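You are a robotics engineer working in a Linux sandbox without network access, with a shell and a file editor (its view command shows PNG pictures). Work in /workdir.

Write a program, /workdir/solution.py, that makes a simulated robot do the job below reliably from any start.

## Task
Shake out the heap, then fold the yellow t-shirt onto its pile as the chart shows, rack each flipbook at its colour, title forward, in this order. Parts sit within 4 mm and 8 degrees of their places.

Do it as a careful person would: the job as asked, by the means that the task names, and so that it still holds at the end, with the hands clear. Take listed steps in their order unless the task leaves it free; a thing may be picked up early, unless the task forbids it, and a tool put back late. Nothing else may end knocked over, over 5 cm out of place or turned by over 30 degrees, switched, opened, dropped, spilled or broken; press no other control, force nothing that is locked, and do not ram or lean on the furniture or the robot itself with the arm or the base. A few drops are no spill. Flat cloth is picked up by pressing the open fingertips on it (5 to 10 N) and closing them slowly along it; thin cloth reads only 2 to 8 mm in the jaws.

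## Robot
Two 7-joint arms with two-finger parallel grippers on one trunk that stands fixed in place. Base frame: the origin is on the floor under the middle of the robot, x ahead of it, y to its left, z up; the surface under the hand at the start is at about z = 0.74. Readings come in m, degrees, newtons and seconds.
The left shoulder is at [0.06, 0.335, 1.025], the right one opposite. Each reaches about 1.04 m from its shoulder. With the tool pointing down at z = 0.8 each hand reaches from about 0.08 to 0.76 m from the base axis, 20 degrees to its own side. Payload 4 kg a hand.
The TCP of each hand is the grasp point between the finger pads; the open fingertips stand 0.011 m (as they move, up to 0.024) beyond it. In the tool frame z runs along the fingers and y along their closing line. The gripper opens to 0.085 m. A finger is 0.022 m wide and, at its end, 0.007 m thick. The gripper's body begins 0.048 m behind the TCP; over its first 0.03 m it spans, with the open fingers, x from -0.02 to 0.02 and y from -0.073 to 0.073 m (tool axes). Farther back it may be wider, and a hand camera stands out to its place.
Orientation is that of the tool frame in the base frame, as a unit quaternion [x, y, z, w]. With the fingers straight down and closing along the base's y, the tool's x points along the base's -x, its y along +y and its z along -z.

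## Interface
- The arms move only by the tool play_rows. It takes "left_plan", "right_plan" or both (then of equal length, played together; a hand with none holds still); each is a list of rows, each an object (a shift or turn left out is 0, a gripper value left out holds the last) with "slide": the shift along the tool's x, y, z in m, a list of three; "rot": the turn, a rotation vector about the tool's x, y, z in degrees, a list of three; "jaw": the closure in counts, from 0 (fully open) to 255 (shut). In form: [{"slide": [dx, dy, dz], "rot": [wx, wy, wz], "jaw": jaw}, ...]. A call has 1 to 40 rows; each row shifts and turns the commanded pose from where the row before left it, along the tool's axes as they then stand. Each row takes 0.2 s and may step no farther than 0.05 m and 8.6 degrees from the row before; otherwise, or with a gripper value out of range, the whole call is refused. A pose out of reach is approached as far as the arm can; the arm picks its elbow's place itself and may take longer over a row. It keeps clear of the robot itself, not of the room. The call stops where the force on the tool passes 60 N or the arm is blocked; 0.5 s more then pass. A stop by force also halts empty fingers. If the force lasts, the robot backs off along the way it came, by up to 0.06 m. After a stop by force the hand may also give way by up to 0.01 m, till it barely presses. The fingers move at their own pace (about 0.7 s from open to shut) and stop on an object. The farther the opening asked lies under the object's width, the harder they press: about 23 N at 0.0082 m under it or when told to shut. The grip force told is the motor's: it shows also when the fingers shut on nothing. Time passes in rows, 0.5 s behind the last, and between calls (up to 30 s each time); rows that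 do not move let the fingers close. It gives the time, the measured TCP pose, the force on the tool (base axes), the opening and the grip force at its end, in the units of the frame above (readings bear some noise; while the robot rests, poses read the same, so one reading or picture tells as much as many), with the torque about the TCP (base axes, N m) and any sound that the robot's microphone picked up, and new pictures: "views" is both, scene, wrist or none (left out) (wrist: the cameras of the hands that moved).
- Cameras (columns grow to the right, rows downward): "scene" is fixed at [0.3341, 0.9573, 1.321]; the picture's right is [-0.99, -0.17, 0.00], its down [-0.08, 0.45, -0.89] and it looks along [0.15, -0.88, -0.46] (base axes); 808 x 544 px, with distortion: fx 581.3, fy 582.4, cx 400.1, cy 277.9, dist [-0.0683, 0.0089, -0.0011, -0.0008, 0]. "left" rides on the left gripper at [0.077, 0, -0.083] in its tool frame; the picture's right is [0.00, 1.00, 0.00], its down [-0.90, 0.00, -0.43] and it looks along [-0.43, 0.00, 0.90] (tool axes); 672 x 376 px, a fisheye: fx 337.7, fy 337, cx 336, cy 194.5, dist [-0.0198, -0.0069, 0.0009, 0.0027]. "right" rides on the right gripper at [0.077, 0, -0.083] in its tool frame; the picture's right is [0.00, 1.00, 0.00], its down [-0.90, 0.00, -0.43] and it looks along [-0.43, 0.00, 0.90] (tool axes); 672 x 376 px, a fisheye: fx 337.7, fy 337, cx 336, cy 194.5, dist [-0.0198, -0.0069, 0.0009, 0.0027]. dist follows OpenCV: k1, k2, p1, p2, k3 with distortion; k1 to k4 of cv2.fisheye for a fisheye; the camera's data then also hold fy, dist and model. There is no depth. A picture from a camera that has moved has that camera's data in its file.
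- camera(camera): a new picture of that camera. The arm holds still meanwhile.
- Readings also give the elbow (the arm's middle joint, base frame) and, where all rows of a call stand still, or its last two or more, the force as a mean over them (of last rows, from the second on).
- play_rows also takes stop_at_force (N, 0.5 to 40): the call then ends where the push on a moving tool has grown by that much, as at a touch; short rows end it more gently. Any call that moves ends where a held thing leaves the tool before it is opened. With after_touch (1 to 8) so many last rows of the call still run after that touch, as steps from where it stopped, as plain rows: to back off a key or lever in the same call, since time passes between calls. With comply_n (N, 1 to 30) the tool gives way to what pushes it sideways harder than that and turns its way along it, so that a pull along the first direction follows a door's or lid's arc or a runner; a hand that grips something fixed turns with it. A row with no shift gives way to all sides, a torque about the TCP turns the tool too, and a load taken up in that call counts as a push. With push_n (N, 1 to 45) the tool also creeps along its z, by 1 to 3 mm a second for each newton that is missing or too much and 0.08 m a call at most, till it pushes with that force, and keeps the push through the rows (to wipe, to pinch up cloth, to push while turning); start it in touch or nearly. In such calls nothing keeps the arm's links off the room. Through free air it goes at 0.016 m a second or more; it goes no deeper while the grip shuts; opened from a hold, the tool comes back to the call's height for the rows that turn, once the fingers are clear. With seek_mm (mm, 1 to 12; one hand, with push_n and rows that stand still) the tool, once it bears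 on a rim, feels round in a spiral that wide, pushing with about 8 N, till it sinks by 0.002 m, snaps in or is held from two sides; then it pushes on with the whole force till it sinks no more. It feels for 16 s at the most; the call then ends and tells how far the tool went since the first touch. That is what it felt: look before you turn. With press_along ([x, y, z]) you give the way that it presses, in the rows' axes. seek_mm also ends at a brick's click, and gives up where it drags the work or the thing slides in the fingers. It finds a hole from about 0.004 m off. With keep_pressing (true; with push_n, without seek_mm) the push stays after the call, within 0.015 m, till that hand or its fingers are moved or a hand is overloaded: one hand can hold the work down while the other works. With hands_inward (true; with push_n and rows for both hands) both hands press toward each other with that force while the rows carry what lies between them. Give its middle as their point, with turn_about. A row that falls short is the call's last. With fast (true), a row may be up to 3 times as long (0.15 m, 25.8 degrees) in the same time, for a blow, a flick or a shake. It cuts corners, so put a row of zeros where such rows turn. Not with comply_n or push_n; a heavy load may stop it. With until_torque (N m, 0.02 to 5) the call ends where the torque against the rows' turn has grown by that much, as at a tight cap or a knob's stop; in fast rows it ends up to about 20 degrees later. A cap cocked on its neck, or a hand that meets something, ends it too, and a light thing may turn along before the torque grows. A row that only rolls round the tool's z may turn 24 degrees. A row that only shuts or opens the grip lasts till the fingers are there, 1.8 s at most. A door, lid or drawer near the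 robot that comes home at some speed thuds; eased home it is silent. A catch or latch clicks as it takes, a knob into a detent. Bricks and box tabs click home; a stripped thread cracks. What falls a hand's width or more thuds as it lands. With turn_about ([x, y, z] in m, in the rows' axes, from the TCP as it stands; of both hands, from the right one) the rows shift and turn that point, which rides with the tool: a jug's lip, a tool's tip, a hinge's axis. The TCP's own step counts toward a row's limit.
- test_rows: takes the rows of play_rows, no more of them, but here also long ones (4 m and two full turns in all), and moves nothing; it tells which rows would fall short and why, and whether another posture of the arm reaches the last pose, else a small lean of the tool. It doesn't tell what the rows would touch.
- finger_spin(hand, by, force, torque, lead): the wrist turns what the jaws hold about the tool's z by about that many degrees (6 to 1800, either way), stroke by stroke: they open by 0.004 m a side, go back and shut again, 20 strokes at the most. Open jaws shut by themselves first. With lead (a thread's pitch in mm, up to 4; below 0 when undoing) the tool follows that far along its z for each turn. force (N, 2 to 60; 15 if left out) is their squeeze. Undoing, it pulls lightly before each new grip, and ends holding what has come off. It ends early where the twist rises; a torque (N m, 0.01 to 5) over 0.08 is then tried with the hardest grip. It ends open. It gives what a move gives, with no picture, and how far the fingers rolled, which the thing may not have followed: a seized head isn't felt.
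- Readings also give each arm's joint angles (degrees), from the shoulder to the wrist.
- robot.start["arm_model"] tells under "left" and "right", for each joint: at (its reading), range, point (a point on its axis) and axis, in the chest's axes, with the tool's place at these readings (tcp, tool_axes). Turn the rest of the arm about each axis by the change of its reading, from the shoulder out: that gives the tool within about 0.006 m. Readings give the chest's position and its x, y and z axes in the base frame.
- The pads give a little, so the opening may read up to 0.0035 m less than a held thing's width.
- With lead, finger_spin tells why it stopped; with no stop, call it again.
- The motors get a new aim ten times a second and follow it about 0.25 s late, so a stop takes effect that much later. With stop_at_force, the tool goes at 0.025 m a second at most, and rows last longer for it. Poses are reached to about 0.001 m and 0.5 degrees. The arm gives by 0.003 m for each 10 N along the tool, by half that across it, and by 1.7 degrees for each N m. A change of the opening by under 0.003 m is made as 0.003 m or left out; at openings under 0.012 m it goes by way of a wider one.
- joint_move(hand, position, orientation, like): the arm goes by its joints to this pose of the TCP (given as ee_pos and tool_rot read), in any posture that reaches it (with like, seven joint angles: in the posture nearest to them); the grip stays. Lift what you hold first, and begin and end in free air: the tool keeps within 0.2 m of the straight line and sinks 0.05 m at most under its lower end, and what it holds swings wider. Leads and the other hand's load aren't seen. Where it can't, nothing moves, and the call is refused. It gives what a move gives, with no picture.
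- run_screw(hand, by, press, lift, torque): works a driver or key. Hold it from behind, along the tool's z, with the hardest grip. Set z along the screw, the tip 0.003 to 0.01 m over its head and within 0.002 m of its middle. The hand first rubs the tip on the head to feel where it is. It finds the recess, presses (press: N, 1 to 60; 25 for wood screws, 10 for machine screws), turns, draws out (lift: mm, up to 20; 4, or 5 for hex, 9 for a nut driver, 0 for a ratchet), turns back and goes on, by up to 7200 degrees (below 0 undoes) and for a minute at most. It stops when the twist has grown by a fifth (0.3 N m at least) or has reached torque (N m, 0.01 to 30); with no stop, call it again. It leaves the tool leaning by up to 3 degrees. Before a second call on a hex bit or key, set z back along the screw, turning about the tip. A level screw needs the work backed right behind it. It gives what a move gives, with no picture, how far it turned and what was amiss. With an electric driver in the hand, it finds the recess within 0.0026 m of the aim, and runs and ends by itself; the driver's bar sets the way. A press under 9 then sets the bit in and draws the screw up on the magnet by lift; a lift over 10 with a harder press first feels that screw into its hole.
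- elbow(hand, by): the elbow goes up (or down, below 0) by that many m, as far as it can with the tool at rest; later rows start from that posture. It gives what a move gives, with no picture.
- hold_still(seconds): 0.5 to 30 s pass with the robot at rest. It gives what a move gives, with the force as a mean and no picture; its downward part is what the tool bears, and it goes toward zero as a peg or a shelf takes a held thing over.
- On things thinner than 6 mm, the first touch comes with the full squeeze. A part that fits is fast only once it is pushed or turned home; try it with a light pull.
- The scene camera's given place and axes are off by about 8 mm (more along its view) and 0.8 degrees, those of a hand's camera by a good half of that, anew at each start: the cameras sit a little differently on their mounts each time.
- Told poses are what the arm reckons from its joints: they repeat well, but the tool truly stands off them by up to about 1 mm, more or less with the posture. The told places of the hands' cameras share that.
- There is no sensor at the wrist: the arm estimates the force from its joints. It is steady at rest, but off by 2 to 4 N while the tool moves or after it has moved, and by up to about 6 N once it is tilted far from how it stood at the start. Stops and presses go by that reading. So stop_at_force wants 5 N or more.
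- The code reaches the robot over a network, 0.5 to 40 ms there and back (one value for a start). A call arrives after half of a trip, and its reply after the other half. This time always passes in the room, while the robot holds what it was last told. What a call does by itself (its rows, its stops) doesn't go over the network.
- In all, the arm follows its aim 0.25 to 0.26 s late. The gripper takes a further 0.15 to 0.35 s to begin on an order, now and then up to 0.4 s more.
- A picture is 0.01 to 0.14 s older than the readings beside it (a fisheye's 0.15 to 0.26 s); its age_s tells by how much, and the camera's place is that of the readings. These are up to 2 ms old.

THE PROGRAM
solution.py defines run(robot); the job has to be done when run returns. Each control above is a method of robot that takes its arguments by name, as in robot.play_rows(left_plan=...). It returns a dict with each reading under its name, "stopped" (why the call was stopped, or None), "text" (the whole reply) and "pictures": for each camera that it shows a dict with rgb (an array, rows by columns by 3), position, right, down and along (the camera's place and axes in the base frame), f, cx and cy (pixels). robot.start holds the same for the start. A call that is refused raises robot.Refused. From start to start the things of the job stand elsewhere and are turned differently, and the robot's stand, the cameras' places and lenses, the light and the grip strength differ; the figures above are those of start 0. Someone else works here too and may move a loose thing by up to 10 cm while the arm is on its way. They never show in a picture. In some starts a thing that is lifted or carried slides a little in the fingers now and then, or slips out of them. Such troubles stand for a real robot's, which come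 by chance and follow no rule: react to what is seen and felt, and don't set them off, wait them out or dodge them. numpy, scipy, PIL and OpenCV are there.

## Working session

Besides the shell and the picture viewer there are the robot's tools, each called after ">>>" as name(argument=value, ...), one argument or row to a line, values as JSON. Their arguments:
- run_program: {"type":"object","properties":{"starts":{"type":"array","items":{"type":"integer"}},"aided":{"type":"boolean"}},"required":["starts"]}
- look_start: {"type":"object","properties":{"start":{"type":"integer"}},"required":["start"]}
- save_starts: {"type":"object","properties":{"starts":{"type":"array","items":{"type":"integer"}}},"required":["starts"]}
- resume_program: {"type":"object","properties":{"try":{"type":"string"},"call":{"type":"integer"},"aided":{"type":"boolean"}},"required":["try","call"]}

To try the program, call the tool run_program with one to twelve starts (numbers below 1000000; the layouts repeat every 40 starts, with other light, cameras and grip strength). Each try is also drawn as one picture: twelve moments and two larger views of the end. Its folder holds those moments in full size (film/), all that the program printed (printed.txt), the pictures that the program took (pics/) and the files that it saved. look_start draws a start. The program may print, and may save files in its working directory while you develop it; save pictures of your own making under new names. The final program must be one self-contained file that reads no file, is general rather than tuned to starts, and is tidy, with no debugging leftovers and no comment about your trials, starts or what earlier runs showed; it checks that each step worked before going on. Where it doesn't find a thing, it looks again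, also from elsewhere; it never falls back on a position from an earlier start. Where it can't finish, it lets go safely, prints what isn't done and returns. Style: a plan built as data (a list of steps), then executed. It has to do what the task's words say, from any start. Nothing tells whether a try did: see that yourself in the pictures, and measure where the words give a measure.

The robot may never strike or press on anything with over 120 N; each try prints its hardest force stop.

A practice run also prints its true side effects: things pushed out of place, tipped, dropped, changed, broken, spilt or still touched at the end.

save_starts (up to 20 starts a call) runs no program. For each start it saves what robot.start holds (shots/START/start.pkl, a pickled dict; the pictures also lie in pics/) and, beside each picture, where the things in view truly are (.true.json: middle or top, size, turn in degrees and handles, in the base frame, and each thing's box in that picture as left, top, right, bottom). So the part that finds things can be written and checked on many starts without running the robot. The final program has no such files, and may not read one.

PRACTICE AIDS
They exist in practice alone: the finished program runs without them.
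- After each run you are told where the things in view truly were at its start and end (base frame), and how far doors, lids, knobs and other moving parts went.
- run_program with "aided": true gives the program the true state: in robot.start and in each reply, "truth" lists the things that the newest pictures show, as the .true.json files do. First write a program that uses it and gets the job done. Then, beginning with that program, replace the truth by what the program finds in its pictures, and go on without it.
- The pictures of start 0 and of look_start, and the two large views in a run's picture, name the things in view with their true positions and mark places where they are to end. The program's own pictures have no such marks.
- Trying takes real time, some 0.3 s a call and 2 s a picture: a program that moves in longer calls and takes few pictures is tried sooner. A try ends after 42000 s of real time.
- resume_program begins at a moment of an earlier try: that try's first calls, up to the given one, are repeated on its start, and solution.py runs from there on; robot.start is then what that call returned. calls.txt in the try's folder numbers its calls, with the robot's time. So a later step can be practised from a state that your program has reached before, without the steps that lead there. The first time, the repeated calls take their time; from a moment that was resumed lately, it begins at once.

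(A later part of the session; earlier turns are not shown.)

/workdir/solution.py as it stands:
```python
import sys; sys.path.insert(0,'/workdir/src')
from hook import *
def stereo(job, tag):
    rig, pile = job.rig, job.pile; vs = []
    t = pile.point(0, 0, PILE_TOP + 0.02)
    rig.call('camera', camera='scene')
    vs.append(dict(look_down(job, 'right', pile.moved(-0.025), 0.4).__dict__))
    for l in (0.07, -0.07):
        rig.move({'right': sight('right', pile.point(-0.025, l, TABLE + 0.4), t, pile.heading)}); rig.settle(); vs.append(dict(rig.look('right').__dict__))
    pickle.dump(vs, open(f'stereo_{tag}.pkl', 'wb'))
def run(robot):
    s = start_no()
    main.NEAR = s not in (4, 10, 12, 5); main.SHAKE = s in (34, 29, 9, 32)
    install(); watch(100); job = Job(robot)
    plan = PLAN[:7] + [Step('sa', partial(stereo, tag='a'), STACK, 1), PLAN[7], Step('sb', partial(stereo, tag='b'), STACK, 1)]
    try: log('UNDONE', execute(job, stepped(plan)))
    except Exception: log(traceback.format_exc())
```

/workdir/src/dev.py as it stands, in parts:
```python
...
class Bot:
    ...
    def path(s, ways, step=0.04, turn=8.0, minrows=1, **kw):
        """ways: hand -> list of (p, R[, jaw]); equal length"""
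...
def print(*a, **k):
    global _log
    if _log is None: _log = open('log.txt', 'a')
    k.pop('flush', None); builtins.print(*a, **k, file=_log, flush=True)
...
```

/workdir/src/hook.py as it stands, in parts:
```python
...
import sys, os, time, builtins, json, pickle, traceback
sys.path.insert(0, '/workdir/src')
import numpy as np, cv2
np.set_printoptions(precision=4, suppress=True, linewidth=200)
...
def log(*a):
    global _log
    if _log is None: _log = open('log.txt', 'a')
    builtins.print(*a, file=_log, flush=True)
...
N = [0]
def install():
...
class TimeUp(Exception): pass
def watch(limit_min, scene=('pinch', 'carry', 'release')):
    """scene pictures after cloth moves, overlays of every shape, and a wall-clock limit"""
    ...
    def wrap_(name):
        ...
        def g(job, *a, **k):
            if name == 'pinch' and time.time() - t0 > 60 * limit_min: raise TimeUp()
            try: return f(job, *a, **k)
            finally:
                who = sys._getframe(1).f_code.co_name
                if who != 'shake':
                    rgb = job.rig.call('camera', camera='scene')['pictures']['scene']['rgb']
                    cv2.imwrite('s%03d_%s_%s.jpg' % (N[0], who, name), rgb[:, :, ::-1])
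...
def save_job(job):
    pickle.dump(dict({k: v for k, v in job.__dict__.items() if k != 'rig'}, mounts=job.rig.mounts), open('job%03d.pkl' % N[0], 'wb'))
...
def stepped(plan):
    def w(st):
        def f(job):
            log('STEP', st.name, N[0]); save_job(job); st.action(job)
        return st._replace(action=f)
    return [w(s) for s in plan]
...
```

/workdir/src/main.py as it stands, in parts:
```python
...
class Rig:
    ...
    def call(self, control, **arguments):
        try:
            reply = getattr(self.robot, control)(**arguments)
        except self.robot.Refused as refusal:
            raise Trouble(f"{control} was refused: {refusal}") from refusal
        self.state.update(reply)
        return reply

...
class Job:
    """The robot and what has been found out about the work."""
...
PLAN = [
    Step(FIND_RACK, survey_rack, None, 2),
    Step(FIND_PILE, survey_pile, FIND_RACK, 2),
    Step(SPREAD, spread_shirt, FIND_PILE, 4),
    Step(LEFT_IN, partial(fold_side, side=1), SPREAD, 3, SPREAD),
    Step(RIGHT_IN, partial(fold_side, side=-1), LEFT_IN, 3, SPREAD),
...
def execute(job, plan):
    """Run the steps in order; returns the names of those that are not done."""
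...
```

```bash
cd /workdir; python3 - <<'E'
s=open('src/hook.py').read()
s=s.replace("if name == 'pinch' and time.time() - t0 > 60 * limit_min: raise TimeUp()","if time.time() - t0 > 60 * limit_min: main.PATIENCE = 0")
s=s.replace("log('STEP', st.name, N[0]); save_job(job); st.action(job)","""log('STEP', st.name, N[0]); save_job(job); st.action(job)
            if st.name.startswith(('pat', 'turn the')): job.rig.call('camera', camera='scene')""")
s=s.replace("sys.path.insert(0, '/workdir/src')\n","if 'main' not in sys.modules: sys.path.insert(0, '/workdir/src')\n")
open('src/hook.py','w').write(s)
E
cat > src/pack.py <<'E'
"""solution.py = main + hook embedded + a dev run body (argv[1] file)"""
import sys
m=open('/workdir/src/main.py').read(); h=open('/workdir/src/hook.py').read(); body=open(sys.argv[1]).read()
open('/workdir/solution.py','w').write(f'''import sys, types, os
def module(name, source):
    made = sys.modules[name] = types.ModuleType(name); exec(compile(source, name + '.py', 'exec'), made.__dict__)
module('main', {m!r})
module('hook', {h!r})
from hook import *
{body}''')
E
cat > tmp/body_full.py <<'E'
def run(robot):
    if '/runs/' not in os.getcwd(): return main.run(robot)
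    install(); watch(75); job = Job(robot)
    try: log('UNDONE', execute(job, stepped(PLAN)))
    except Exception: log(traceback.format_exc())
E
python3 src/pack.py tmp/body_full.py; cd /tmp && python3 -c "
exec(open('/workdir/solution.py').read()); print([s.name for s in PLAN])"; cd /workdir; python3 -m pyflakes src/main.py 2>&1 | head
```

```text
['find the rack', 'find the pile', 'shake the shirt out and spread it face down', 'fold the left side in', 'fold the right side in', 'fold the hem up', 'turn the shirt over onto its pile', 'pat the middle flat', 'pat the sides flat', 'pat the whole flat', 'check that the shirt lies square on its pile', 'rack the book of pocket 1', 'rack the book of pocket 2', 'rack the book of pocket 3', 'rack the book of pocket 4', 'rack the book of pocket 5', 'rack the book of pocket 6', 'check the rack', 'take the hands clear']
python3.13: No module named pyflakes
```

```bash
cd /workdir; cat > tmp/lint.py <<'E'
import ast,sys,builtins,symtable,re
f=sys.argv[1] if sys.argv[1:] else '/workdir/src/main.py'; src=open(f).read(); top=symtable.symtable(src,f,'exec')
defined={s.get_name() for s in top.get_symbols() if s.is_assigned() or s.is_imported() or s.is_namespace()}
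def walk(t):
    for s in t.get_symbols():
        if s.is_global() and s.is_referenced() and s.get_name() not in defined and not hasattr(builtins,s.get_name()): print('undefined',s.get_name(),t.get_name())
        if t.get_type()=='function' and s.is_local() and not s.is_referenced() and not s.get_name().startswith(('_','.')) and len(re.findall(r'\b%s\b'%s.get_name(),src))<400 and not any(c.lookup(s.get_name()).is_free() for c in t.get_children() if s.get_name() in c.get_identifiers()): print('unused local',s.get_name(),t.get_name())
    for c in t.get_children(): walk(c)
walk(top)
for n in sorted(defined):
    if len(re.findall(r'\b%s\b'%n,src))<2: print('unused',n)
for n in ast.walk(ast.parse(src)):
    if isinstance(n,ast.FunctionDef) and len(re.findall(r'\b%s\b'%n.name,src))<2: print('unused def',n.name)
print('long',[i+1 for i,l in enumerate(src.split('\n')) if len(l)>120])
E
python3 tmp/lint.py
```

```text
unused local sift calibrate
unused local slack follow
unused local first follow
unused local pitch spot_rack
unused local frame spot_rack
unused local maps spot_rack
unused local half book_face_score
unused local step book_face_score
unused local self straightened
unused local labels yellow_shapes
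unused local local through_collar
unused local point press_and_pinch
unused local jaw release
unused local job abreast
unused local stations abreast
unused local toe abreast
unused local spots let_go
unused local rig shake_and_lay
unused local lift shake_and_lay
unused local hang shake_and_lay
unused local hem shake_out
unused local side fold_over
unused local lean fold_alone
unused local lift stack_shirt
unused local lay stack_shirt
unused local jaw pat_shirt
unused local above pat_shirt
unused linear_sum_assignment
long [634, 949, 970, 972, 1108]
```

>>> run_program(
  starts=[48,51,54,60,65,74,73,61,71,77,64,59],
  aided=true,
)

```text
start 48: the program ran to its end; ended at 424 s after 259 calls; force stops 0; side effects: none; picture: runs/026_start48/film.png
truly, at the start (base frame, m): yellow t-shirt middle [0.772, -0.416, 0.774], its own corners (two of the hem, then the upper outer ends) [[0.836, -0.391, 0.742], [0.784, -0.411, 0.741], [0.711, -0.339, 0.741], [0.858, -0.47, 0.745]], the middle of its top edge [0.685, -0.445, 0.742], 21% lying open; pocket flipbook middle [0.365, 0.213, 0.801], turned -90.0 degrees; pocket flipbook middle [0.42, 0.297, 0.801], turned -90.0 degrees; pocket flipbook middle [0.31, 0.213, 0.801], turned -90.0 degrees; pocket flipbook middle [0.42, 0.213, 0.801], turned -90.0 degrees; pocket flipbook middle [0.31, 0.297, 0.801], turned -90.0 degrees; pocket flipbook middle [0.365, 0.297, 0.801], turned -90.0 degrees; sales rack middle [0.533, 0.255, 0.781], turned -90.0 degrees; sales rack board middle [0.445, 0.255, 0.75], turned -90.0 degrees
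truly, at the end (base frame, m): yellow t-shirt middle [0.442, -0.128, 0.746], its own corners (two of the hem, then the upper outer ends) [[0.361, 0.108, 0.749], [0.595, 0.056, 0.753], [0.594, -0.29, 0.745], [0.525, -0.179, 0.762]], the middle of its top edge [0.347, -0.308, 0.742], 65% lying open; pocket flipbook middle [0.497, 0.294, 0.809], turned -90.0 degrees; pocket flipbook middle [0.496, 0.218, 0.809], turned -90.0 degrees; pocket flipbook middle [0.541, 0.294, 0.829], turned -89.0 degrees; pocket flipbook middle [0.541, 0.217, 0.829], turned -90.0 degrees; pocket flipbook middle [0.584, 0.294, 0.849], turned -90.0 degrees; pocket flipbook middle [0.585, 0.218, 0.849], turned -89.0 degrees; sales rack middle [0.533, 0.255, 0.781], turned -90.0 degrees; sales rack board middle [0.445, 0.255, 0.75], turned -90.0 degrees; folded yellow t-shirt middle [0.425, -0.449, 0.78], turned -83.0 degrees; folded yellow t-shirt middle [0.437, -0.439, 0.759], turned -85.0 degrees; shirt pile board middle [0.43, -0.444, 0.744], turned -84.0 degrees

start 51: the program ran to its end; ended at 638 s after 393 calls; force stops 0; side effects: none; picture: runs/026_start51/film.png
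truly, at the start (base frame, m): yellow t-shirt middle [0.74, -0.439, 0.774], its own corners (two of the hem, then the upper outer ends) [[0.809, -0.435, 0.742], [0.753, -0.438, 0.741], [0.706, -0.347, 0.741], [0.804, -0.518, 0.745]], the middle of its top edge [0.648, -0.439, 0.742], 21% lying open; pocket flipbook middle [0.365, 0.213, 0.801], turned -90.0 degrees; pocket flipbook middle [0.42, 0.297, 0.801], turned -90.0 degrees; pocket flipbook middle [0.31, 0.213, 0.801], turned -90.0 degrees; pocket flipbook middle [0.42, 0.213, 0.801], turned -90.0 degrees; pocket flipbook middle [0.31, 0.297, 0.801], turned -90.0 degrees; pocket flipbook middle [0.365, 0.297, 0.801], turned -90.0 degrees; sales rack board middle [0.445, 0.255, 0.75], turned -90.0 degrees; sales rack middle [0.533, 0.255, 0.781], turned -90.0 degrees
truly, at the end (base frame, m): yellow t-shirt middle [0.395, -0.49, 0.805], its own corners (two of the hem, then the upper outer ends) [[0.488, -0.44, 0.792], [0.465, -0.513, 0.797], [0.413, -0.539, 0.812], [0.416, -0.434, 0.811]], the middle of its top edge [0.514, -0.51, 0.792], 25% lying open; pocket flipbook middle [0.48, 0.295, 0.777], turned -90.0 degrees; pocket flipbook middle [0.496, 0.218, 0.809], turned -91.0 degrees; pocket flipbook middle [0.542, 0.294, 0.829], turned -91.0 degrees; pocket flipbook middle [0.541, 0.218, 0.829], turned -90.0 degrees; pocket flipbook middle [0.586, 0.292, 0.849], turned -91.0 degrees; pocket flipbook middle [0.585, 0.217, 0.849], turned -91.0 degrees; sales rack middle [0.533, 0.255, 0.781], turned -90.0 degrees; folded yellow t-shirt middle [0.412, -0.494, 0.78], turned -90.0 degrees; sales rack board middle [0.445, 0.255, 0.75], turned -90.0 degrees; folded yellow t-shirt middle [0.422, -0.491,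 0.759], turned -93.0 degrees; shirt pile board middle [0.417, -0.49, 0.744], turned -91.0 degrees

start 54: the program ran to its end; ended at 504 s after 281 calls; force stops 0; side effects: none; picture: runs/026_start54/film.png
truly, at the start (base frame, m): yellow t-shirt middle [0.88, -0.28, 0.774], its own corners (two of the hem, then the upper outer ends) [[0.948, -0.266, 0.742], [0.893, -0.276, 0.741], [0.834, -0.193, 0.741], [0.955, -0.348, 0.745]], the middle of its top edge [0.79, -0.292, 0.742], 21% lying open; pocket flipbook middle [0.465, 0.313, 0.801], turned -90.0 degrees; pocket flipbook middle [0.52, 0.397, 0.801], turned -90.0 degrees; pocket flipbook middle [0.41, 0.313, 0.801], turned -90.0 degrees; pocket flipbook middle [0.52, 0.313, 0.801], turned -90.0 degrees; pocket flipbook middle [0.41, 0.397, 0.801], turned -90.0 degrees; pocket flipbook middle [0.465, 0.397, 0.801], turned -90.0 degrees; sales rack board middle [0.545, 0.355, 0.75], turned -90.0 degrees; folded yellow t-shirt middle [0.523, -0.345, 0.78], turned -92.0 degrees; sales rack middle [0.633, 0.355, 0.781], turned -90.0 degrees; folded yellow t-shirt middle [0.533, -0.344, 0.759], turned -94.0 degrees; shirt pile board middle [0.528, -0.341, 0.744], turned -93.0 degrees
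truly, at the end (base frame, m): yellow t-shirt middle [0.504, -0.346, 0.804], its own corners (two of the hem, then the upper outer ends) [[0.581, -0.314, 0.792], [0.57, -0.373, 0.795], [0.551, -0.398, 0.806], [0.549, -0.316, 0.802]], the middle of its top edge [0.625, -0.338, 0.792], 29% lying open; pocket flipbook middle [0.598, 0.394, 0.809], turned -90.0 degrees; pocket flipbook middle [0.597, 0.318, 0.809], turned -90.0 degrees; pocket flipbook middle [0.641, 0.394, 0.829], turned -90.0 degrees; pocket flipbook middle [0.642, 0.318, 0.829], turned -90.0 degrees; pocket flipbook middle [0.685, 0.394, 0.849], turned -90.0 degrees; pocket flipbook middle [0.685, 0.318, 0.849], turned -90.0 degrees; sales rack middle [0.633, 0.355, 0.781], turned -90.0 degrees; folded yellow t-shirt middle [0.523, -0.345, 0.78], turned -92.0 degrees; sales rack board middle [0.545, 0.355, 0.75], turned -90.0 degrees; folded yellow t-shirt middle [0.533, -0.344, 0.759], turned -94.0 degrees; shirt pile board middle [0.528, -0.341, 0.744], turned -93.0 degrees; folding chart middle [0.992, 0.216, 0.873], turned -109.0 degrees

start 60: the program ran to its end; ended at 493 s after 280 calls; force stops 0; side effects: none; picture: runs/026_start60/film.png
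truly, at the start (base frame, m): yellow t-shirt middle [0.916, -0.438, 0.774], its own corners (two of the hem, then the upper outer ends) [[0.98, -0.411, 0.742], [0.928, -0.432, 0.741], [0.853, -0.363, 0.741], [1.004, -0.49, 0.745]], the middle of its top edge [0.831, -0.47, 0.742], 21% lying open; pocket flipbook middle [0.515, 0.163, 0.801], turned -90.0 degrees; pocket flipbook middle [0.57, 0.247, 0.801], turned -90.0 degrees; pocket flipbook middle [0.46, 0.163, 0.801], turned -90.0 degrees; pocket flipbook middle [0.57, 0.163, 0.801], turned -90.0 degrees; pocket flipbook middle [0.46, 0.247, 0.801], turned -90.0 degrees; pocket flipbook middle [0.515, 0.247, 0.801], turned -90.0 degrees; folded yellow t-shirt middle [0.614, -0.504, 0.78], turned -87.0 degrees; sales rack board middle [0.595, 0.205, 0.75], turned -90.0 degrees; folded yellow t-shirt middle [0.625, -0.499, 0.759], turned -90.0 degrees; shirt pile board middle [0.619, -0.499, 0.744], turned -88.0 degrees; sales rack middle [0.683, 0.205, 0.781], turned -90.0 degrees
truly, at the end (base frame, m): yellow t-shirt middle [0.601, -0.506, 0.804], its own corners (two of the hem, then the upper outer ends) [[0.689, -0.462, 0.794], [0.675, -0.56, 0.798], [0.615, -0.553, 0.813], [0.625, -0.436, 0.809]], the middle of its top edge [0.717, -0.522, 0.792], 28% lying open; pocket flipbook middle [0.647, 0.243, 0.809], turned -90.0 degrees; pocket flipbook middle [0.648, 0.168, 0.809], turned -90.0 degrees; pocket flipbook middle [0.692, 0.243, 0.829], turned -90.0 degrees; pocket flipbook middle [0.691, 0.167, 0.829], turned -91.0 degrees; pocket flipbook middle [0.735, 0.244, 0.849], turned -91.0 degrees; pocket flipbook middle [0.734, 0.167, 0.849], turned -90.0 degrees; sales rack middle [0.683, 0.205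, 0.781], turned -90.0 degrees; folded yellow t-shirt middle [0.614, -0.504, 0.78], turned -87.0 degrees; sales rack board middle [0.595, 0.205, 0.75], turned -90.0 degrees; folded yellow t-shirt middle [0.625, -0.499, 0.759], turned -90.0 degrees; shirt pile board middle [0.619, -0.499, 0.744], turned -88.0 degrees

start 65: the program ran to its end; ended at 532 s after 296 calls; force stops 0; side effects: none; picture: runs/026_start65/film.png
truly, at the start (base frame, m): yellow t-shirt middle [0.704, -0.482, 0.774], its own corners (two of the hem, then the upper outer ends) [[0.773, -0.48, 0.742], [0.717, -0.481, 0.741], [0.673, -0.389, 0.741], [0.766, -0.562, 0.745]], the middle of its top edge [0.612, -0.48, 0.742], 21% lying open; pocket flipbook middle [0.315, 0.163, 0.801], turned -90.0 degrees; pocket flipbook middle [0.37, 0.247, 0.801], turned -90.0 degrees; pocket flipbook middle [0.26, 0.163, 0.801], turned -90.0 degrees; pocket flipbook middle [0.37, 0.163, 0.801], turned -90.0 degrees; pocket flipbook middle [0.26, 0.247, 0.801], turned -90.0 degrees; pocket flipbook middle [0.315, 0.247, 0.801], turned -90.0 degrees; sales rack middle [0.483, 0.205, 0.781], turned -90.0 degrees; sales rack board middle [0.395, 0.205, 0.75], turned -90.0 degrees; folded yellow t-shirt middle [0.404, -0.548, 0.78], turned -85.0 degrees; folded yellow t-shirt middle [0.416, -0.54, 0.759], turned -88.0 degrees; shirt pile board middle [0.409, -0.543, 0.744], turned -86.0 degrees
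truly, at the end (base frame, m): yellow t-shirt middle [0.391, -0.549, 0.805], its own corners (two of the hem, then the upper outer ends) [[0.441, -0.549, 0.798], [0.453, -0.578, 0.793], [0.428, -0.594, 0.809], [0.418, -0.492, 0.802]], the middle of its top edge [0.515, -0.542, 0.792], 29% lying open; pocket flipbook middle [0.448, 0.243, 0.809], turned -90.0 degrees; pocket flipbook middle [0.447, 0.167, 0.809], turned -90.0 degrees; pocket flipbook middle [0.49, 0.243, 0.829], turned -90.0 degrees; pocket flipbook middle [0.491, 0.167, 0.829], turned -90.0 degrees; pocket flipbook middle [0.534, 0.243, 0.849], turned -90.0 degrees; pocket flipbook middle [0.535, 0.168, 0.849], turned -90.0 degrees; sales rack middle [0.483, 0.205, 0.781], turned -90.0 degrees; folded yellow t-shirt middle [0.404, -0.548, 0.78], turned -85.0 degrees; sales rack board middle [0.395, 0.205, 0.75], turned -90.0 degrees; folded yellow t-shirt middle [0.416, -0.54, 0.759], turned -88.0 degrees; shirt pile board middle [0.409, -0.543, 0.744], turned -86.0 degrees; folding chart middle [0.834, 0.071, 0.873], turned -77.0 degrees

start 74: the program ran to its end; ended at 537 s after 297 calls; force stops 0; side effects: none; picture: runs/026_start74/film.png
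truly, at the start (base frame, m): yellow t-shirt middle [0.71, -0.452, 0.774], its own corners (two of the hem, then the upper outer ends) [[0.78, -0.449, 0.742], [0.724, -0.45, 0.741], [0.68, -0.359, 0.741], [0.772, -0.532, 0.745]], the middle of its top edge [0.619, -0.449, 0.742], 21% lying open; pocket flipbook middle [0.365, 0.113, 0.801], turned -90.0 degrees; pocket flipbook middle [0.42, 0.197, 0.801], turned -90.0 degrees; pocket flipbook middle [0.31, 0.113, 0.801], turned -90.0 degrees; pocket flipbook middle [0.42, 0.113, 0.801], turned -90.0 degrees; pocket flipbook middle [0.31, 0.197, 0.801], turned -90.0 degrees; pocket flipbook middle [0.365, 0.197, 0.801], turned -90.0 degrees; sales rack middle [0.533, 0.155, 0.781], turned -90.0 degrees; sales rack board middle [0.445, 0.155, 0.75], turned -90.0 degrees
truly, at the end (base frame, m): yellow t-shirt middle [0.428, -0.587, 0.804], its own corners (two of the hem, then the upper outer ends) [[0.479, -0.578, 0.798], [0.481, -0.667, 0.793], [0.481, -0.616, 0.799], [0.445, -0.534, 0.804]], the middle of its top edge [0.555, -0.556, 0.786], 30% lying open; pocket flipbook middle [0.498, 0.193, 0.809], turned -90.0 degrees; pocket flipbook middle [0.498, 0.117, 0.809], turned -90.0 degrees; pocket flipbook middle [0.54, 0.192, 0.829], turned -90.0 degrees; pocket flipbook middle [0.542, 0.116, 0.829], turned -90.0 degrees; pocket flipbook middle [0.585, 0.192, 0.849], turned -91.0 degrees; pocket flipbook middle [0.585, 0.117, 0.849], turned -90.0 degrees; sales rack middle [0.533, 0.155, 0.781], turned -90.0 degrees; folded yellow t-shirt middle [0.436, -0.595, 0.78], turned -88.0 degrees; sales rack board middle [0.445, 0.155, 0.75], turned -90.0 degrees; folded yellow t-shirt middle [0.446, -0.59, 0.759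], turned -90.0 degrees; shirt pile board middle [0.441, -0.59, 0.744], turned -89.0 degrees

start 73: the program ran to its end; ended at 504 s after 280 calls; force stops 0; side effects: none; picture: runs/026_start73/film.png
truly, at the start (base frame, m): yellow t-shirt middle [0.746, -0.499, 0.774], its own corners (two of the hem, then the upper outer ends) [[0.815, -0.509, 0.742], [0.759, -0.5, 0.741], [0.732, -0.402, 0.741], [0.793, -0.589, 0.745]], the middle of its top edge [0.657, -0.48, 0.742], 21% lying open; pocket flipbook middle [0.365, 0.113, 0.801], turned -90.0 degrees; pocket flipbook middle [0.42, 0.197, 0.801], turned -90.0 degrees; pocket flipbook middle [0.31, 0.113, 0.801], turned -90.0 degrees; pocket flipbook middle [0.42, 0.113, 0.801], turned -90.0 degrees; pocket flipbook middle [0.31, 0.197, 0.801], turned -90.0 degrees; pocket flipbook middle [0.365, 0.197, 0.801], turned -90.0 degrees; sales rack middle [0.533, 0.155, 0.781], turned -90.0 degrees; sales rack board middle [0.445, 0.155, 0.75], turned -90.0 degrees; folded yellow t-shirt middle [0.441, -0.522, 0.78], turned -87.0 degrees; folded yellow t-shirt middle [0.452, -0.516, 0.759], turned -89.0 degrees; shirt pile board middle [0.446, -0.517, 0.744], turned -88.0 degrees
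truly, at the end (base frame, m): yellow t-shirt middle [0.421, -0.52, 0.804], its own corners (two of the hem, then the upper outer ends) [[0.486, -0.495, 0.799], [0.475, -0.547, 0.804], [0.451, -0.576, 0.805], [0.451, -0.455, 0.806]], the middle of its top edge [0.541, -0.508, 0.794], 28% lying open; pocket flipbook middle [0.497, 0.194, 0.809], turned -90.0 degrees; pocket flipbook middle [0.497, 0.118, 0.809], turned -91.0 degrees; pocket flipbook middle [0.542, 0.194, 0.829], turned -90.0 degrees; pocket flipbook middle [0.541, 0.118, 0.829], turned -90.0 degrees; pocket flipbook middle [0.586, 0.194, 0.849], turned -90.0 degrees; pocket flipbook middle [0.585, 0.118, 0.849], turned -91.0 degrees; sales rack middle [0.533, 0.155, 0.781], turned -90.0 degrees; folded yellow t-shirt middle [0.441, -0.522, 0.78], turned -87.0 degrees; sales rack board middle [0.445, 0.155, 0.75], turned -90.0 degrees; folded yellow t-shirt middle [0.452, -0.516, 0.759], turned -89.0 degrees; shirt pile board middle [0.446, -0.517, 0.744], turned -88.0 degrees

start 61: the program ran to its end; ended at 519 s after 341 calls; force stops 0; side effects: none; picture: runs/026_start61/film.png
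truly, at the start (base frame, m): yellow t-shirt middle [0.714, -0.437, 0.774], its own corners (two of the hem, then the upper outer ends) [[0.78, -0.417, 0.742], [0.726, -0.432, 0.741], [0.659, -0.356, 0.741], [0.795, -0.498, 0.745]], the middle of its top edge [0.625, -0.459, 0.742], 21% lying open; pocket flipbook middle [0.315, 0.163, 0.801], turned -90.0 degrees; pocket flipbook middle [0.37, 0.247, 0.801], turned -90.0 degrees; pocket flipbook middle [0.26, 0.163, 0.801], turned -90.0 degrees; pocket flipbook middle [0.37, 0.163, 0.801], turned -90.0 degrees; pocket flipbook middle [0.26, 0.247, 0.801], turned -90.0 degrees; pocket flipbook middle [0.315, 0.247, 0.801], turned -90.0 degrees; sales rack middle [0.483, 0.205, 0.781], turned -90.0 degrees; sales rack board middle [0.395, 0.205, 0.75], turned -90.0 degrees; folded yellow t-shirt middle [0.37, -0.462, 0.78], turned -89.0 degrees; folded yellow t-shirt middle [0.38, -0.458, 0.759], turned -92.0 degrees; shirt pile board middle [0.375, -0.457, 0.744], turned -90.0 degrees; folding chart middle [0.87, -0.026, 0.873], turned -75.0 degrees
truly, at the end (base frame, m): yellow t-shirt middle [0.454, -0.129, 0.745], its own corners (two of the hem, then the upper outer ends) [[0.672, 0.024, 0.742], [0.668, -0.288, 0.745], [0.374, -0.275, 0.741], [0.354, 0.025, 0.744]], the middle of its top edge [0.257, -0.126, 0.742], 92% lying open; pocket flipbook middle [0.447, 0.244, 0.809], turned -90.0 degrees; pocket flipbook middle [0.43, 0.17, 0.777], turned -90.0 degrees; pocket flipbook middle [0.492, 0.244, 0.829], turned -90.0 degrees; pocket flipbook middle [0.491, 0.168, 0.829], turned -90.0 degrees; pocket flipbook middle [0.536, 0.244, 0.849], turned -90.0 degrees; pocket flipbook middle [0.535, 0.167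, 0.849], turned -90.0 degrees; sales rack middle [0.483, 0.206, 0.781], turned -90.0 degrees; sales rack board middle [0.395, 0.205, 0.75], turned -90.0 degrees; folded yellow t-shirt middle [0.37, -0.462, 0.78], turned -89.0 degrees; folded yellow t-shirt middle [0.38, -0.458, 0.759], turned -92.0 degrees; shirt pile board middle [0.375, -0.457, 0.744], turned -90.0 degrees

start 71: the program ran to its end; ended at 510 s after 287 calls; force stops 0; side effects: none; picture: runs/026_start71/film.png
truly, at the start (base frame, m): yellow t-shirt middle [0.935, -0.409, 0.774], its own corners (two of the hem, then the upper outer ends) [[1.003, -0.42, 0.742], [0.948, -0.411, 0.741], [0.922, -0.312, 0.741], [0.981, -0.499, 0.745]], the middle of its top edge [0.846, -0.39, 0.742], 21% lying open; pocket flipbook middle [0.515, 0.213, 0.801], turned -90.0 degrees; pocket flipbook middle [0.57, 0.297, 0.801], turned -90.0 degrees; pocket flipbook middle [0.46, 0.213, 0.801], turned -90.0 degrees; pocket flipbook middle [0.57, 0.213, 0.801], turned -90.0 degrees; pocket flipbook middle [0.46, 0.297, 0.801], turned -90.0 degrees; pocket flipbook middle [0.515, 0.297, 0.801], turned -90.0 degrees; sales rack board middle [0.595, 0.255, 0.75], turned -90.0 degrees; sales rack middle [0.683, 0.255, 0.781], turned -90.0 degrees; folded yellow t-shirt middle [0.583, -0.5, 0.78], turned -92.0 degrees; folded yellow t-shirt middle [0.593, -0.499, 0.759], turned -94.0 degrees; shirt pile board middle [0.589, -0.496, 0.744], turned -93.0 degrees
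truly, at the end (base frame, m): yellow t-shirt middle [0.571, -0.502, 0.804], its own corners (two of the hem, then the upper outer ends) [[0.653, -0.456, 0.795], [0.618, -0.541, 0.798], [0.585, -0.545, 0.804], [0.631, -0.479, 0.793]], the middle of its top edge [0.696, -0.514, 0.792], 27% lying open; pocket flipbook middle [0.647, 0.292, 0.809], turned -90.0 degrees; pocket flipbook middle [0.647, 0.216, 0.809], turned -90.0 degrees; pocket flipbook middle [0.692, 0.293, 0.829], turned -90.0 degrees; pocket flipbook middle [0.691, 0.218, 0.829], turned -90.0 degrees; pocket flipbook middle [0.735, 0.292, 0.849], turned -91.0 degrees; pocket flipbook middle [0.735, 0.216, 0.849], turned -90.0 degrees; sales rack middle [0.683, 0.255, 0.781], turned -90.0 degrees; folded yellow t-shirt middle [0.583, -0.5, 0.78], turned -92.0 degrees; sales rack board middle [0.595, 0.255, 0.75], turned -90.0 degrees; folded yellow t-shirt middle [0.593, -0.499, 0.759], turned -94.0 degrees; shirt pile board middle [0.589, -0.496, 0.744], turned -93.0 degrees; folding chart middle [1.03, 0.083, 0.873], turned -103.0 degrees

start 77: the program ran to its end; ended at 590 s after 327 calls; force stops 0; side effects: none; picture: runs/026_start77/film.png
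truly, at the start (base frame, m): yellow t-shirt middle [0.724, 0.074, 0.774], its own corners (two of the hem, then the upper outer ends) [[0.79, 0.093, 0.742], [0.736, 0.078, 0.741], [0.671, 0.157, 0.741], [0.803, 0.012, 0.745]], the middle of its top edge [0.634, 0.054, 0.742], 21% lying open; pocket flipbook middle [0.315, 0.663, 0.801], turned -90.0 degrees; pocket flipbook middle [0.37, 0.747, 0.801], turned -90.0 degrees; pocket flipbook middle [0.26, 0.663, 0.801], turned -90.0 degrees; pocket flipbook middle [0.37, 0.663, 0.801], turned -90.0 degrees; pocket flipbook middle [0.26, 0.747, 0.801], turned -90.0 degrees; pocket flipbook middle [0.315, 0.747, 0.801], turned -90.0 degrees; folded yellow t-shirt middle [0.37, 0.005, 0.78], turned -91.0 degrees; folded yellow t-shirt middle [0.38, 0.007, 0.759], turned -93.0 degrees; shirt pile board middle [0.376, 0.01, 0.744], turned -92.0 degrees; sales rack board middle [0.395, 0.705, 0.75], turned -90.0 degrees; sales rack middle [0.483, 0.705, 0.781], turned -90.0 degrees
truly, at the end (base frame, m): yellow t-shirt middle [0.363, 0.001, 0.803], its own corners (two of the hem, then the upper outer ends) [[0.416, 0.015, 0.795], [0.437, -0.055, 0.795], [0.407, -0.042, 0.798], [0.388, 0.034, 0.805]], the middle of its top edge [0.482, 0.024, 0.792], 28% lying open; pocket flipbook middle [0.447, 0.743, 0.809], turned -89.0 degrees; pocket flipbook middle [0.448, 0.667, 0.809], turned -89.0 degrees; pocket flipbook middle [0.491, 0.744, 0.829], turned -89.0 degrees; pocket flipbook middle [0.492, 0.668, 0.829], turned -89.0 degrees; pocket flipbook middle [0.535, 0.744, 0.849], turned -89.0 degrees; pocket flipbook middle [0.535, 0.668, 0.849], turned -89.0 degrees; sales rack middle [0.483, 0.706, 0.781], turned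 -90.0 degrees; folded yellow t-shirt middle [0.37, 0.005, 0.78], turned -91.0 degrees; sales rack board middle [0.395, 0.705, 0.75], turned -90.0 degrees; folded yellow t-shirt middle [0.38, 0.007, 0.759], turned -93.0 degrees; shirt pile board middle [0.376, 0.01, 0.744], turned -92.0 degrees

start 64: the program ran to its end; ended at 546 s after 298 calls; force stops 0; side effects: none; picture: runs/026_start64/film.png
truly, at the start (base frame, m): yellow t-shirt middle [0.697, -0.028, 0.774], its own corners (two of the hem, then the upper outer ends) [[0.764, -0.01, 0.742], [0.71, -0.024, 0.741], [0.646, 0.056, 0.741], [0.776, -0.092, 0.745]], the middle of its top edge [0.608, -0.046, 0.742], 21% lying open; pocket flipbook middle [0.315, 0.563, 0.801], turned -90.0 degrees; pocket flipbook middle [0.37, 0.647, 0.801], turned -90.0 degrees; pocket flipbook middle [0.26, 0.563, 0.801], turned -90.0 degrees; pocket flipbook middle [0.37, 0.563, 0.801], turned -90.0 degrees; pocket flipbook middle [0.26, 0.647, 0.801], turned -90.0 degrees; pocket flipbook middle [0.315, 0.647, 0.801], turned -90.0 degrees; folded yellow t-shirt middle [0.355, -0.078, 0.78], turned -91.0 degrees; folded yellow t-shirt middle [0.365, -0.076, 0.759], turned -93.0 degrees; shirt pile board middle [0.361, -0.073, 0.744], turned -92.0 degrees; sales rack board middle [0.395, 0.605, 0.75], turned -90.0 degrees
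truly, at the end (base frame, m): yellow t-shirt middle [0.34, -0.08, 0.806], its own corners (two of the hem, then the upper outer ends) [[0.406, -0.024, 0.796], [0.406, -0.134, 0.801], [0.355, -0.127, 0.813], [0.351, -0.022, 0.81]], the middle of its top edge [0.465, -0.084, 0.793], 27% lying open; pocket flipbook middle [0.446, 0.644, 0.809], turned -90.0 degrees; pocket flipbook middle [0.448, 0.567, 0.809], turned -90.0 degrees; pocket flipbook middle [0.491, 0.644, 0.829], turned -89.0 degrees; pocket flipbook middle [0.491, 0.568, 0.829], turned -90.0 degrees; pocket flipbook middle [0.535, 0.644, 0.849], turned -89.0 degrees; pocket flipbook middle [0.534, 0.568, 0.849], turned -90.0 degrees; sales rack middle [0.483, 0.605, 0.781], turned -90.0 degrees; folded yellow t-shirt middle [0.355, -0.078, 0.78], turned -91.0 degrees; sales rack board middle [0.395, 0.605, 0.75], turned -90.0 degrees; folded yellow t-shirt middle [0.365, -0.076, 0.759], turned -93.0 degrees; shirt pile board middle [0.361, -0.073, 0.744], turned -92.0 degrees

start 59: the program ran to its end; ended at 396 s after 243 calls; force stops 0; side effects: none; picture: runs/026_start59/film.png
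truly, at the start (base frame, m): yellow t-shirt middle [0.85, -0.476, 0.774], its own corners (two of the hem, then the upper outer ends) [[0.919, -0.485, 0.742], [0.863, -0.477, 0.741], [0.834, -0.38, 0.741], [0.899, -0.565, 0.745]], the middle of its top edge [0.76, -0.459, 0.742], 21% lying open; pocket flipbook middle [0.465, 0.163, 0.801], turned -90.0 degrees; pocket flipbook middle [0.52, 0.247, 0.801], turned -90.0 degrees; pocket flipbook middle [0.41, 0.163, 0.801], turned -90.0 degrees; pocket flipbook middle [0.52, 0.163, 0.801], turned -90.0 degrees; pocket flipbook middle [0.41, 0.247, 0.801], turned -90.0 degrees; pocket flipbook middle [0.465, 0.247, 0.801], turned -90.0 degrees; sales rack board middle [0.545, 0.205, 0.75], turned -90.0 degrees; sales rack middle [0.633, 0.205, 0.781], turned -90.0 degrees
truly, at the end (base frame, m): yellow t-shirt middle [0.597, -0.151, 0.745], its own corners (two of the hem, then the upper outer ends) [[0.819, 0.001, 0.742], [0.82, -0.301, 0.746], [0.495, -0.317, 0.741], [0.51, -0.01, 0.741]], the middle of its top edge [0.4, -0.15, 0.742], 90% lying open; pocket flipbook middle [0.597, 0.244, 0.809], turned -90.0 degrees; pocket flipbook middle [0.598, 0.168, 0.809], turned -90.0 degrees; pocket flipbook middle [0.642, 0.244, 0.829], turned -90.0 degrees; pocket flipbook middle [0.641, 0.168, 0.829], turned -90.0 degrees; pocket flipbook middle [0.685, 0.244, 0.849], turned -90.0 degrees; pocket flipbook middle [0.685, 0.168, 0.849], turned -91.0 degrees; sales rack middle [0.633, 0.205, 0.781], turned -90.0 degrees; sales rack board middle [0.545, 0.205, 0.75], turned -90.0 degrees; folded yellow t-shirt middle [0.536, -0.508, 0.78], turned -96.0 degrees; folded yellow t-shirt middle [0.546, -0.511, 0.759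], turned -99.0 degrees; shirt pile board middle [0.542, -0.504, 0.744], turned -97.0 degrees
```

```bash
cd /workdir; for s in 48 51 54 60 65 74 73 61 71 77 64 59; do echo == $s; grep -E "^(edges|flat\?|packet|stacked|hem miss|lay |Trouble|UNDONE|Traceback|print share|The )" runs/026_start$s/log.txt | cut -c1-170 | sed -E 's/([0-9]\.[0-9]{4})[0-9]+/\1/g'; done
```

```text
== 48
hem miss 0.0465 49.9220
lay 0 0.182 miss 0.0436 [0.013 0.132] [0.406 0.094] [0.2104 0.0356]
lay 1 0.182 miss 0.0232 [0.003 0.089] [0.358 0.128] [ 0.2158 -0.001 ]
hem miss 0.0166 -2.0779
lay 0 0.203 miss 0.0378 [0.003 0.007] [0.352 0.084] [0.1898 0.0045]
lay 1 0.203 miss 0.0499 [0.004 0.012] [ 0.32  -0.192] [ 0.1822 -0.0095]
Trouble at 'shake the shirt out and spread it face down': the shirt would not lie flat
Trouble at 'shake the shirt out and spread it face down': the shirt would not lie flat
Trouble at 'shake the shirt out and spread it face down': the shirt would not lie flat
Trouble at 'shake the shirt out and spread it face down': the shirt would not lie flat
UNDONE ['shake the shirt out and spread it face down', 'fold the left side in', 'fold the right side in', 'fold the hem up', 'turn the shirt over onto its pile', 'pat the
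== 51
hem miss 0.0344 47.5279
lay 0 0.21 miss 0.0105 [0.    0.001] [0.4   0.102] [ 0.2426 -0.0031]
hem miss 0.0063 -4.4720
flat? 0.2934 [-0.027 -0.005] [0.16 0.16] [0.161 0.16  0.    0.   ] [ 0.3786 -0.1086  0.    ] -4.7891
hem miss 0.0046 -0.4720
flat? 0.4352 [0.026 0.026] [0.21  0.201] [0.16  0.161 0.16  0.16 ] [ 0.2895 -0.1105  0.    ] 1.2953
print share [np.float64(0.0), np.float64(0.0)]
edges 1 0.197 [0.082 0.086 0.081 0.065 0.052] 0.086
edges -1 0.197 [0.072 0.073 0.079 0.073 0.067] 0.079
packet [ 0.4105 -0.1006  0.    ] 0.8082 0.2069 0.1642 0.9060
stacked [-0.115 -0.084] [0.115 0.089]
Trouble at 'rack the book of pocket 1': stopped in row 4 (left hand): the held thing left the tool; the commanded pose is now the measured one
Trouble at 'check the rack': 1 of the pockets lack their books
Trouble at 'rack the book of pocket 1': the book is not to be seen
Trouble at 'rack the book of pocket 1': the book is not to be seen
Trouble at 'rack the book of pocket 1': the book is not to be seen
Trouble at 'check the rack': 1 of the pockets lack their books
UNDONE ['rack the book of pocket 1', 'check the rack']
== 54
hem miss 0.0373 49.6021
lay 0 0.205 miss 0.0073 [0.014 0.002] [0.384 0.016] [ 0.2338 -0.0069]
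hem miss 0.0062 -2.3978
flat? 0.2944 [-0.011 -0.001] [0.159 0.159] [0.158 0.159 0.    0.   ] [ 0.4623 -0.0032  0.    ] -3.4025
hem miss 0.0046 -0.3978
flat? 0.4351 [0.027 0.023] [0.198 0.2  ] [0.16  0.158 0.159 0.159] [0.3901 0.0226 0.    ] -0.1705
print share [np.float64(0.0), np.float64(0.0)]
edges 1 0.171 [0.091 0.091 0.089 0.074 0.052] 0.092
edges -1 0.191 [0.071 0.074 0.073 0.067 0.059] 0.075
packet [0.5109 0.0223 0.    ] 0.0284 0.2140 0.1660 0.9357
stacked [-0.124 -0.099] [0.115 0.096]
UNDONE []
== 60
hem miss 0.0372 49.8015
lay 0 0.204 miss 0.0104 [0.001 0.005] [0.42  0.118] [ 0.2542 -0.0032]
hem miss 0.0081 -6.1984
flat? 0.3109 [-0.035 -0.013] [0.159 0.16 ] [0.162 0.162 0.049 0.047] [ 0.5263 -0.148   0.    ] -4.8482
hem miss 0.0068 -0.1984
flat? 0.4351 [0.024 0.029] [0.185 0.202] [0.161 0.159 0.163 0.162] [ 0.4366 -0.1549  0.    ] 1.9770
print share [np.float64(0.0), np.float64(0.0)]
edges 1 0.167 [0.096 0.106 0.086 0.069 0.054] 0.108
edges -1 0.197 [0.089 0.085 0.079 0.073 0.067] 0.089
packet [ 0.5571 -0.1373  0.    ] 0.0378 0.2120 0.1860 0.9094
stacked [-0.117 -0.107] [0.115 0.095]
UNDONE []
== 65
hem miss 0.0351 41.8856
lay 0 0.206 miss 0.012 [0.001 0.001] [0.418 0.106] [ 0.2523 -0.0115]
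lay 1 0.206 miss 0.0102 [0.001 0.001] [0.4   0.086] [0.2377 0.0012]
hem miss 0.0077 -4.1143
flat? 0.3094 [-0.011  0.006] [0.162 0.161] [0.162 0.162 0.    0.   ] [ 0.3135 -0.1539  0.    ] -3.9617
hem miss 0.0035 -2.1143
flat? 0.4287 [0.024 0.022] [0.201 0.199] [0.155 0.157 0.156 0.152] [ 0.2449 -0.1429  0.    ] -0.8994
print share [np.float64(0.0), np.float64(0.0)]
edges 1 0.185 [0.086 0.087 0.083 0.069 0.063] 0.089
edges -1 0.18 [0.087 0.085 0.08  0.062 0.05 ] 0.087
packet [ 0.3636 -0.1477  0.    ] -1.5208 0.2213 0.1728 0.9356
stacked [-0.118 -0.096] [0.116 0.09 ]
UNDONE []
== 74
hem miss 0.0343 43.8139
lay 0 0.204 miss 0.009 [0.008 0.001] [0.394 0.074] [ 0.2395 -0.0037]
hem miss 0.0071 -4.1860
flat? 0.3044 [-0.011  0.004] [0.161 0.161] [0.163 0.161 0.    0.   ] [ 0.3655 -0.2139  0.    ] -2.7657
hem miss 0.0052 -2.1860
flat? 0.4335 [0.027 0.023] [0.2   0.217] [0.159 0.16  0.158 0.158] [ 0.298  -0.1834  0.    ] -4.4975
print share [np.float64(0.0), np.float64(0.0)]
edges 1 0.191 [0.083 0.084 0.085 0.073 0.053] 0.086
edges -1 0.208 [0.085 0.087 0.089 0.087 0.077] 0.089
packet [ 0.4168 -0.2023  0.    ] -3.4200 0.2188 0.1808 0.8961
stacked [-0.116 -0.1  ] [0.129 0.101]
Trouble at 'rack the book of pocket 1': stopped in row 5 (left hand): the held thing left the tool; the commanded pose is now the measured one
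UNDONE []
== 73
hem miss 0.0352 31.7885
lay 0 0.208 miss 0.0104 [0.001 0.003] [0.396 0.108] [ 0.2344 -0.0056]
hem miss 0.0063 -4.2114
flat? 0.3009 [-0.011  0.004] [0.161 0.161] [0.16  0.159 0.    0.   ] [ 0.3659 -0.1907  0.    ] -2.8736
hem miss 0.0044 -0.2114
flat? 0.4306 [0.024 0.026] [0.195 0.19 ] [0.161 0.158 0.159 0.158] [ 0.2918 -0.1952  0.    ] 1.6339
print share [np.float64(0.0), np.float64(0.0)]
edges 1 0.177 [0.089 0.087 0.08  0.064 0.051] 0.089
edges -1 0.174 [0.087 0.09  0.09  0.079 0.059] 0.092
packet [ 0.4115 -0.1901  0.    ] -1.2033 0.2146 0.1787 0.9333
stacked [-0.123 -0.089] [0.111 0.098]
UNDONE []
== 61
hem miss 0.0358 49.8782
lay 0 0.205 miss 0.0117 [0.002 0.   ] [0.416 0.106] [ 0.252  -0.0071]
lay 1 0.205 miss 0.0126 [0.001 0.002] [0.414 0.132] [0.2482 0.0004]
lay 2 0.205 miss 0.0117 [0.    0.001] [0.402 0.136] [0.2369 0.0098]
hem miss 0.0081 -4.1217
flat? 0.3099 [-0.016  0.005] [0.162 0.162] [0.163 0.162 0.    0.   ] [ 0.3133 -0.1129  0.    ] -4.3205
Trouble at 'shake the shirt out and spread it face down': the shirt would not lie flat
Trouble at 'shake the shirt out and spread it face down': the shirt would not lie flat
Trouble at 'shake the shirt out and spread it face down': the shirt would not lie flat
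Trouble at 'shake the shirt out and spread it face down': the shirt would not lie flat
Trouble at 'check the rack': 1 of the pockets lack their books
Trouble at 'rack the book of pocket 2': the book is not to be seen
Trouble at 'rack the book of pocket 2': the book is not to be seen
Trouble at 'rack the book of pocket 2': the book is not to be seen
Trouble at 'rack the book of pocket 2': the book is not to be seen
Trouble at 'check the rack': 1 of the pockets lack their books
UNDONE ['shake the shirt out and spread it face down', 'fold the left side in', 'fold the right side in', 'fold the hem up', 'turn the shirt over onto its pile', 'pat the
== 71
hem miss 0.0348 35.8533
lay 0 0.21 miss 0.0102 [0.001 0.002] [0.384 0.114] [ 0.2267 -0.0062]
hem miss 0.0065 -6.1466
flat? 0.2952 [-0.005  0.001] [0.161 0.161] [0.161 0.161 0.    0.   ] [ 0.515  -0.1191  0.    ] -3.1851
hem miss 0.0034 -2.1466
flat? 0.4399 [0.026 0.026] [0.207 0.211] [0.159 0.162 0.16  0.159] [ 0.4307 -0.0971  0.    ] -2.2110
print share [np.float64(0.0), np.float64(0.0)]
edges 1 0.202 [0.076 0.078 0.082 0.065 0.049] 0.082
edges -1 0.202 [0.086 0.079 0.077 0.074 0.069] 0.088
packet [ 0.5591 -0.1011  0.    ] -1.8833 0.2208 0.1608 0.9236
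stacked [-0.118 -0.095] [0.115 0.091]
UNDONE []
== 77
hem miss 0.0370 52.3324
lay 0 0.205 miss 0.0107 [0.006 0.001] [ 0.364 -0.16 ] [0.2159 0.0069]
hem miss 0.0078 6.3324
flat? 0.2763 [-0.002 -0.01 ] [0.162 0.162] [0.161 0.162 0.    0.   ] [0.3252 0.3459 0.    ] 6.4530
hem miss 0.0077 2.3324
flat? 0.4342 [0.038 0.017] [0.194 0.214] [0.162 0.163 0.163 0.162] [0.26   0.3583 0.    ] 2.9825
print share [np.float64(0.0), np.float64(0.0)]
edges 1 0.188 [0.077 0.065 0.061 0.07  0.072] 0.077
edges -1 0.203 [0.088 0.086 0.08  0.07  0.05 ] 0.092
packet [0.379  0.3518 0.    ] 4.7171 0.2266 0.1676 0.9171
stacked [-0.119 -0.1  ] [0.119 0.093]
UNDONE []
== 64
hem miss 0.0355 50.1022
lay 0 0.208 miss 0.0079 [0.002 0.005] [0.374 0.08 ] [ 0.2252 -0.0095]
hem miss 0.0068 -1.8977
flat? 0.2797 [-0.007  0.007] [0.159 0.159] [0.161 0.16  0.    0.   ] [0.323 0.256 0.   ] -2.5601
hem miss 0.0027 0.1022
flat? 0.4352 [0.028 0.022] [0.202 0.204] [0.157 0.158 0.157 0.155] [0.2426 0.2605 0.    ] 1.0239
print share [np.float64(0.0), np.float64(0.0)]
edges 1 0.188 [0.083 0.08  0.084 0.085 0.075] 0.084
edges -1 0.195 [0.078 0.083 0.074 0.064 0.053] 0.083
packet [0.3606 0.2649 0.    ] 1.6289 0.2156 0.1714 0.8985
stacked [-0.121 -0.085] [0.116 0.086]
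Trouble at 'rack the book of pocket 6': stopped in row 4 (left hand): the held thing left the tool; the commanded pose is now the measured one
UNDONE []
== 59
hem miss 0.0350 35.6832
lay 0 0.207 miss 0.0136 [0.003 0.001] [0.418 0.108] [ 0.251  -0.0199]
lay 1 0.207 miss 0.0134 [0.001 0.001] [0.408 0.114] [ 0.244  -0.0138]
lay 2 0.207 miss 0.0085 [0.001 0.001] [0.388 0.138] [0.2279 0.01  ]
hem miss 0.0056 -4.3167
flat? 0.3060 [-0.008  0.001] [0.161 0.16 ] [0.16 0.16 0.   0.  ] [ 0.4571 -0.1425  0.    ] -3.4139
Trouble at 'shake the shirt out and spread it face down': the shirt would not lie flat
Trouble at 'shake the shirt out and spread it face down': the shirt would not lie flat
Trouble at 'shake the shirt out and spread it face down': the shirt would not lie flat
Trouble at 'shake the shirt out and spread it face down': the shirt would not lie flat
UNDONE ['shake the shirt out and spread it face down', 'fold the left side in', 'fold the right side in', 'fold the hem up', 'turn the shirt over onto its pile', 'pat the
```

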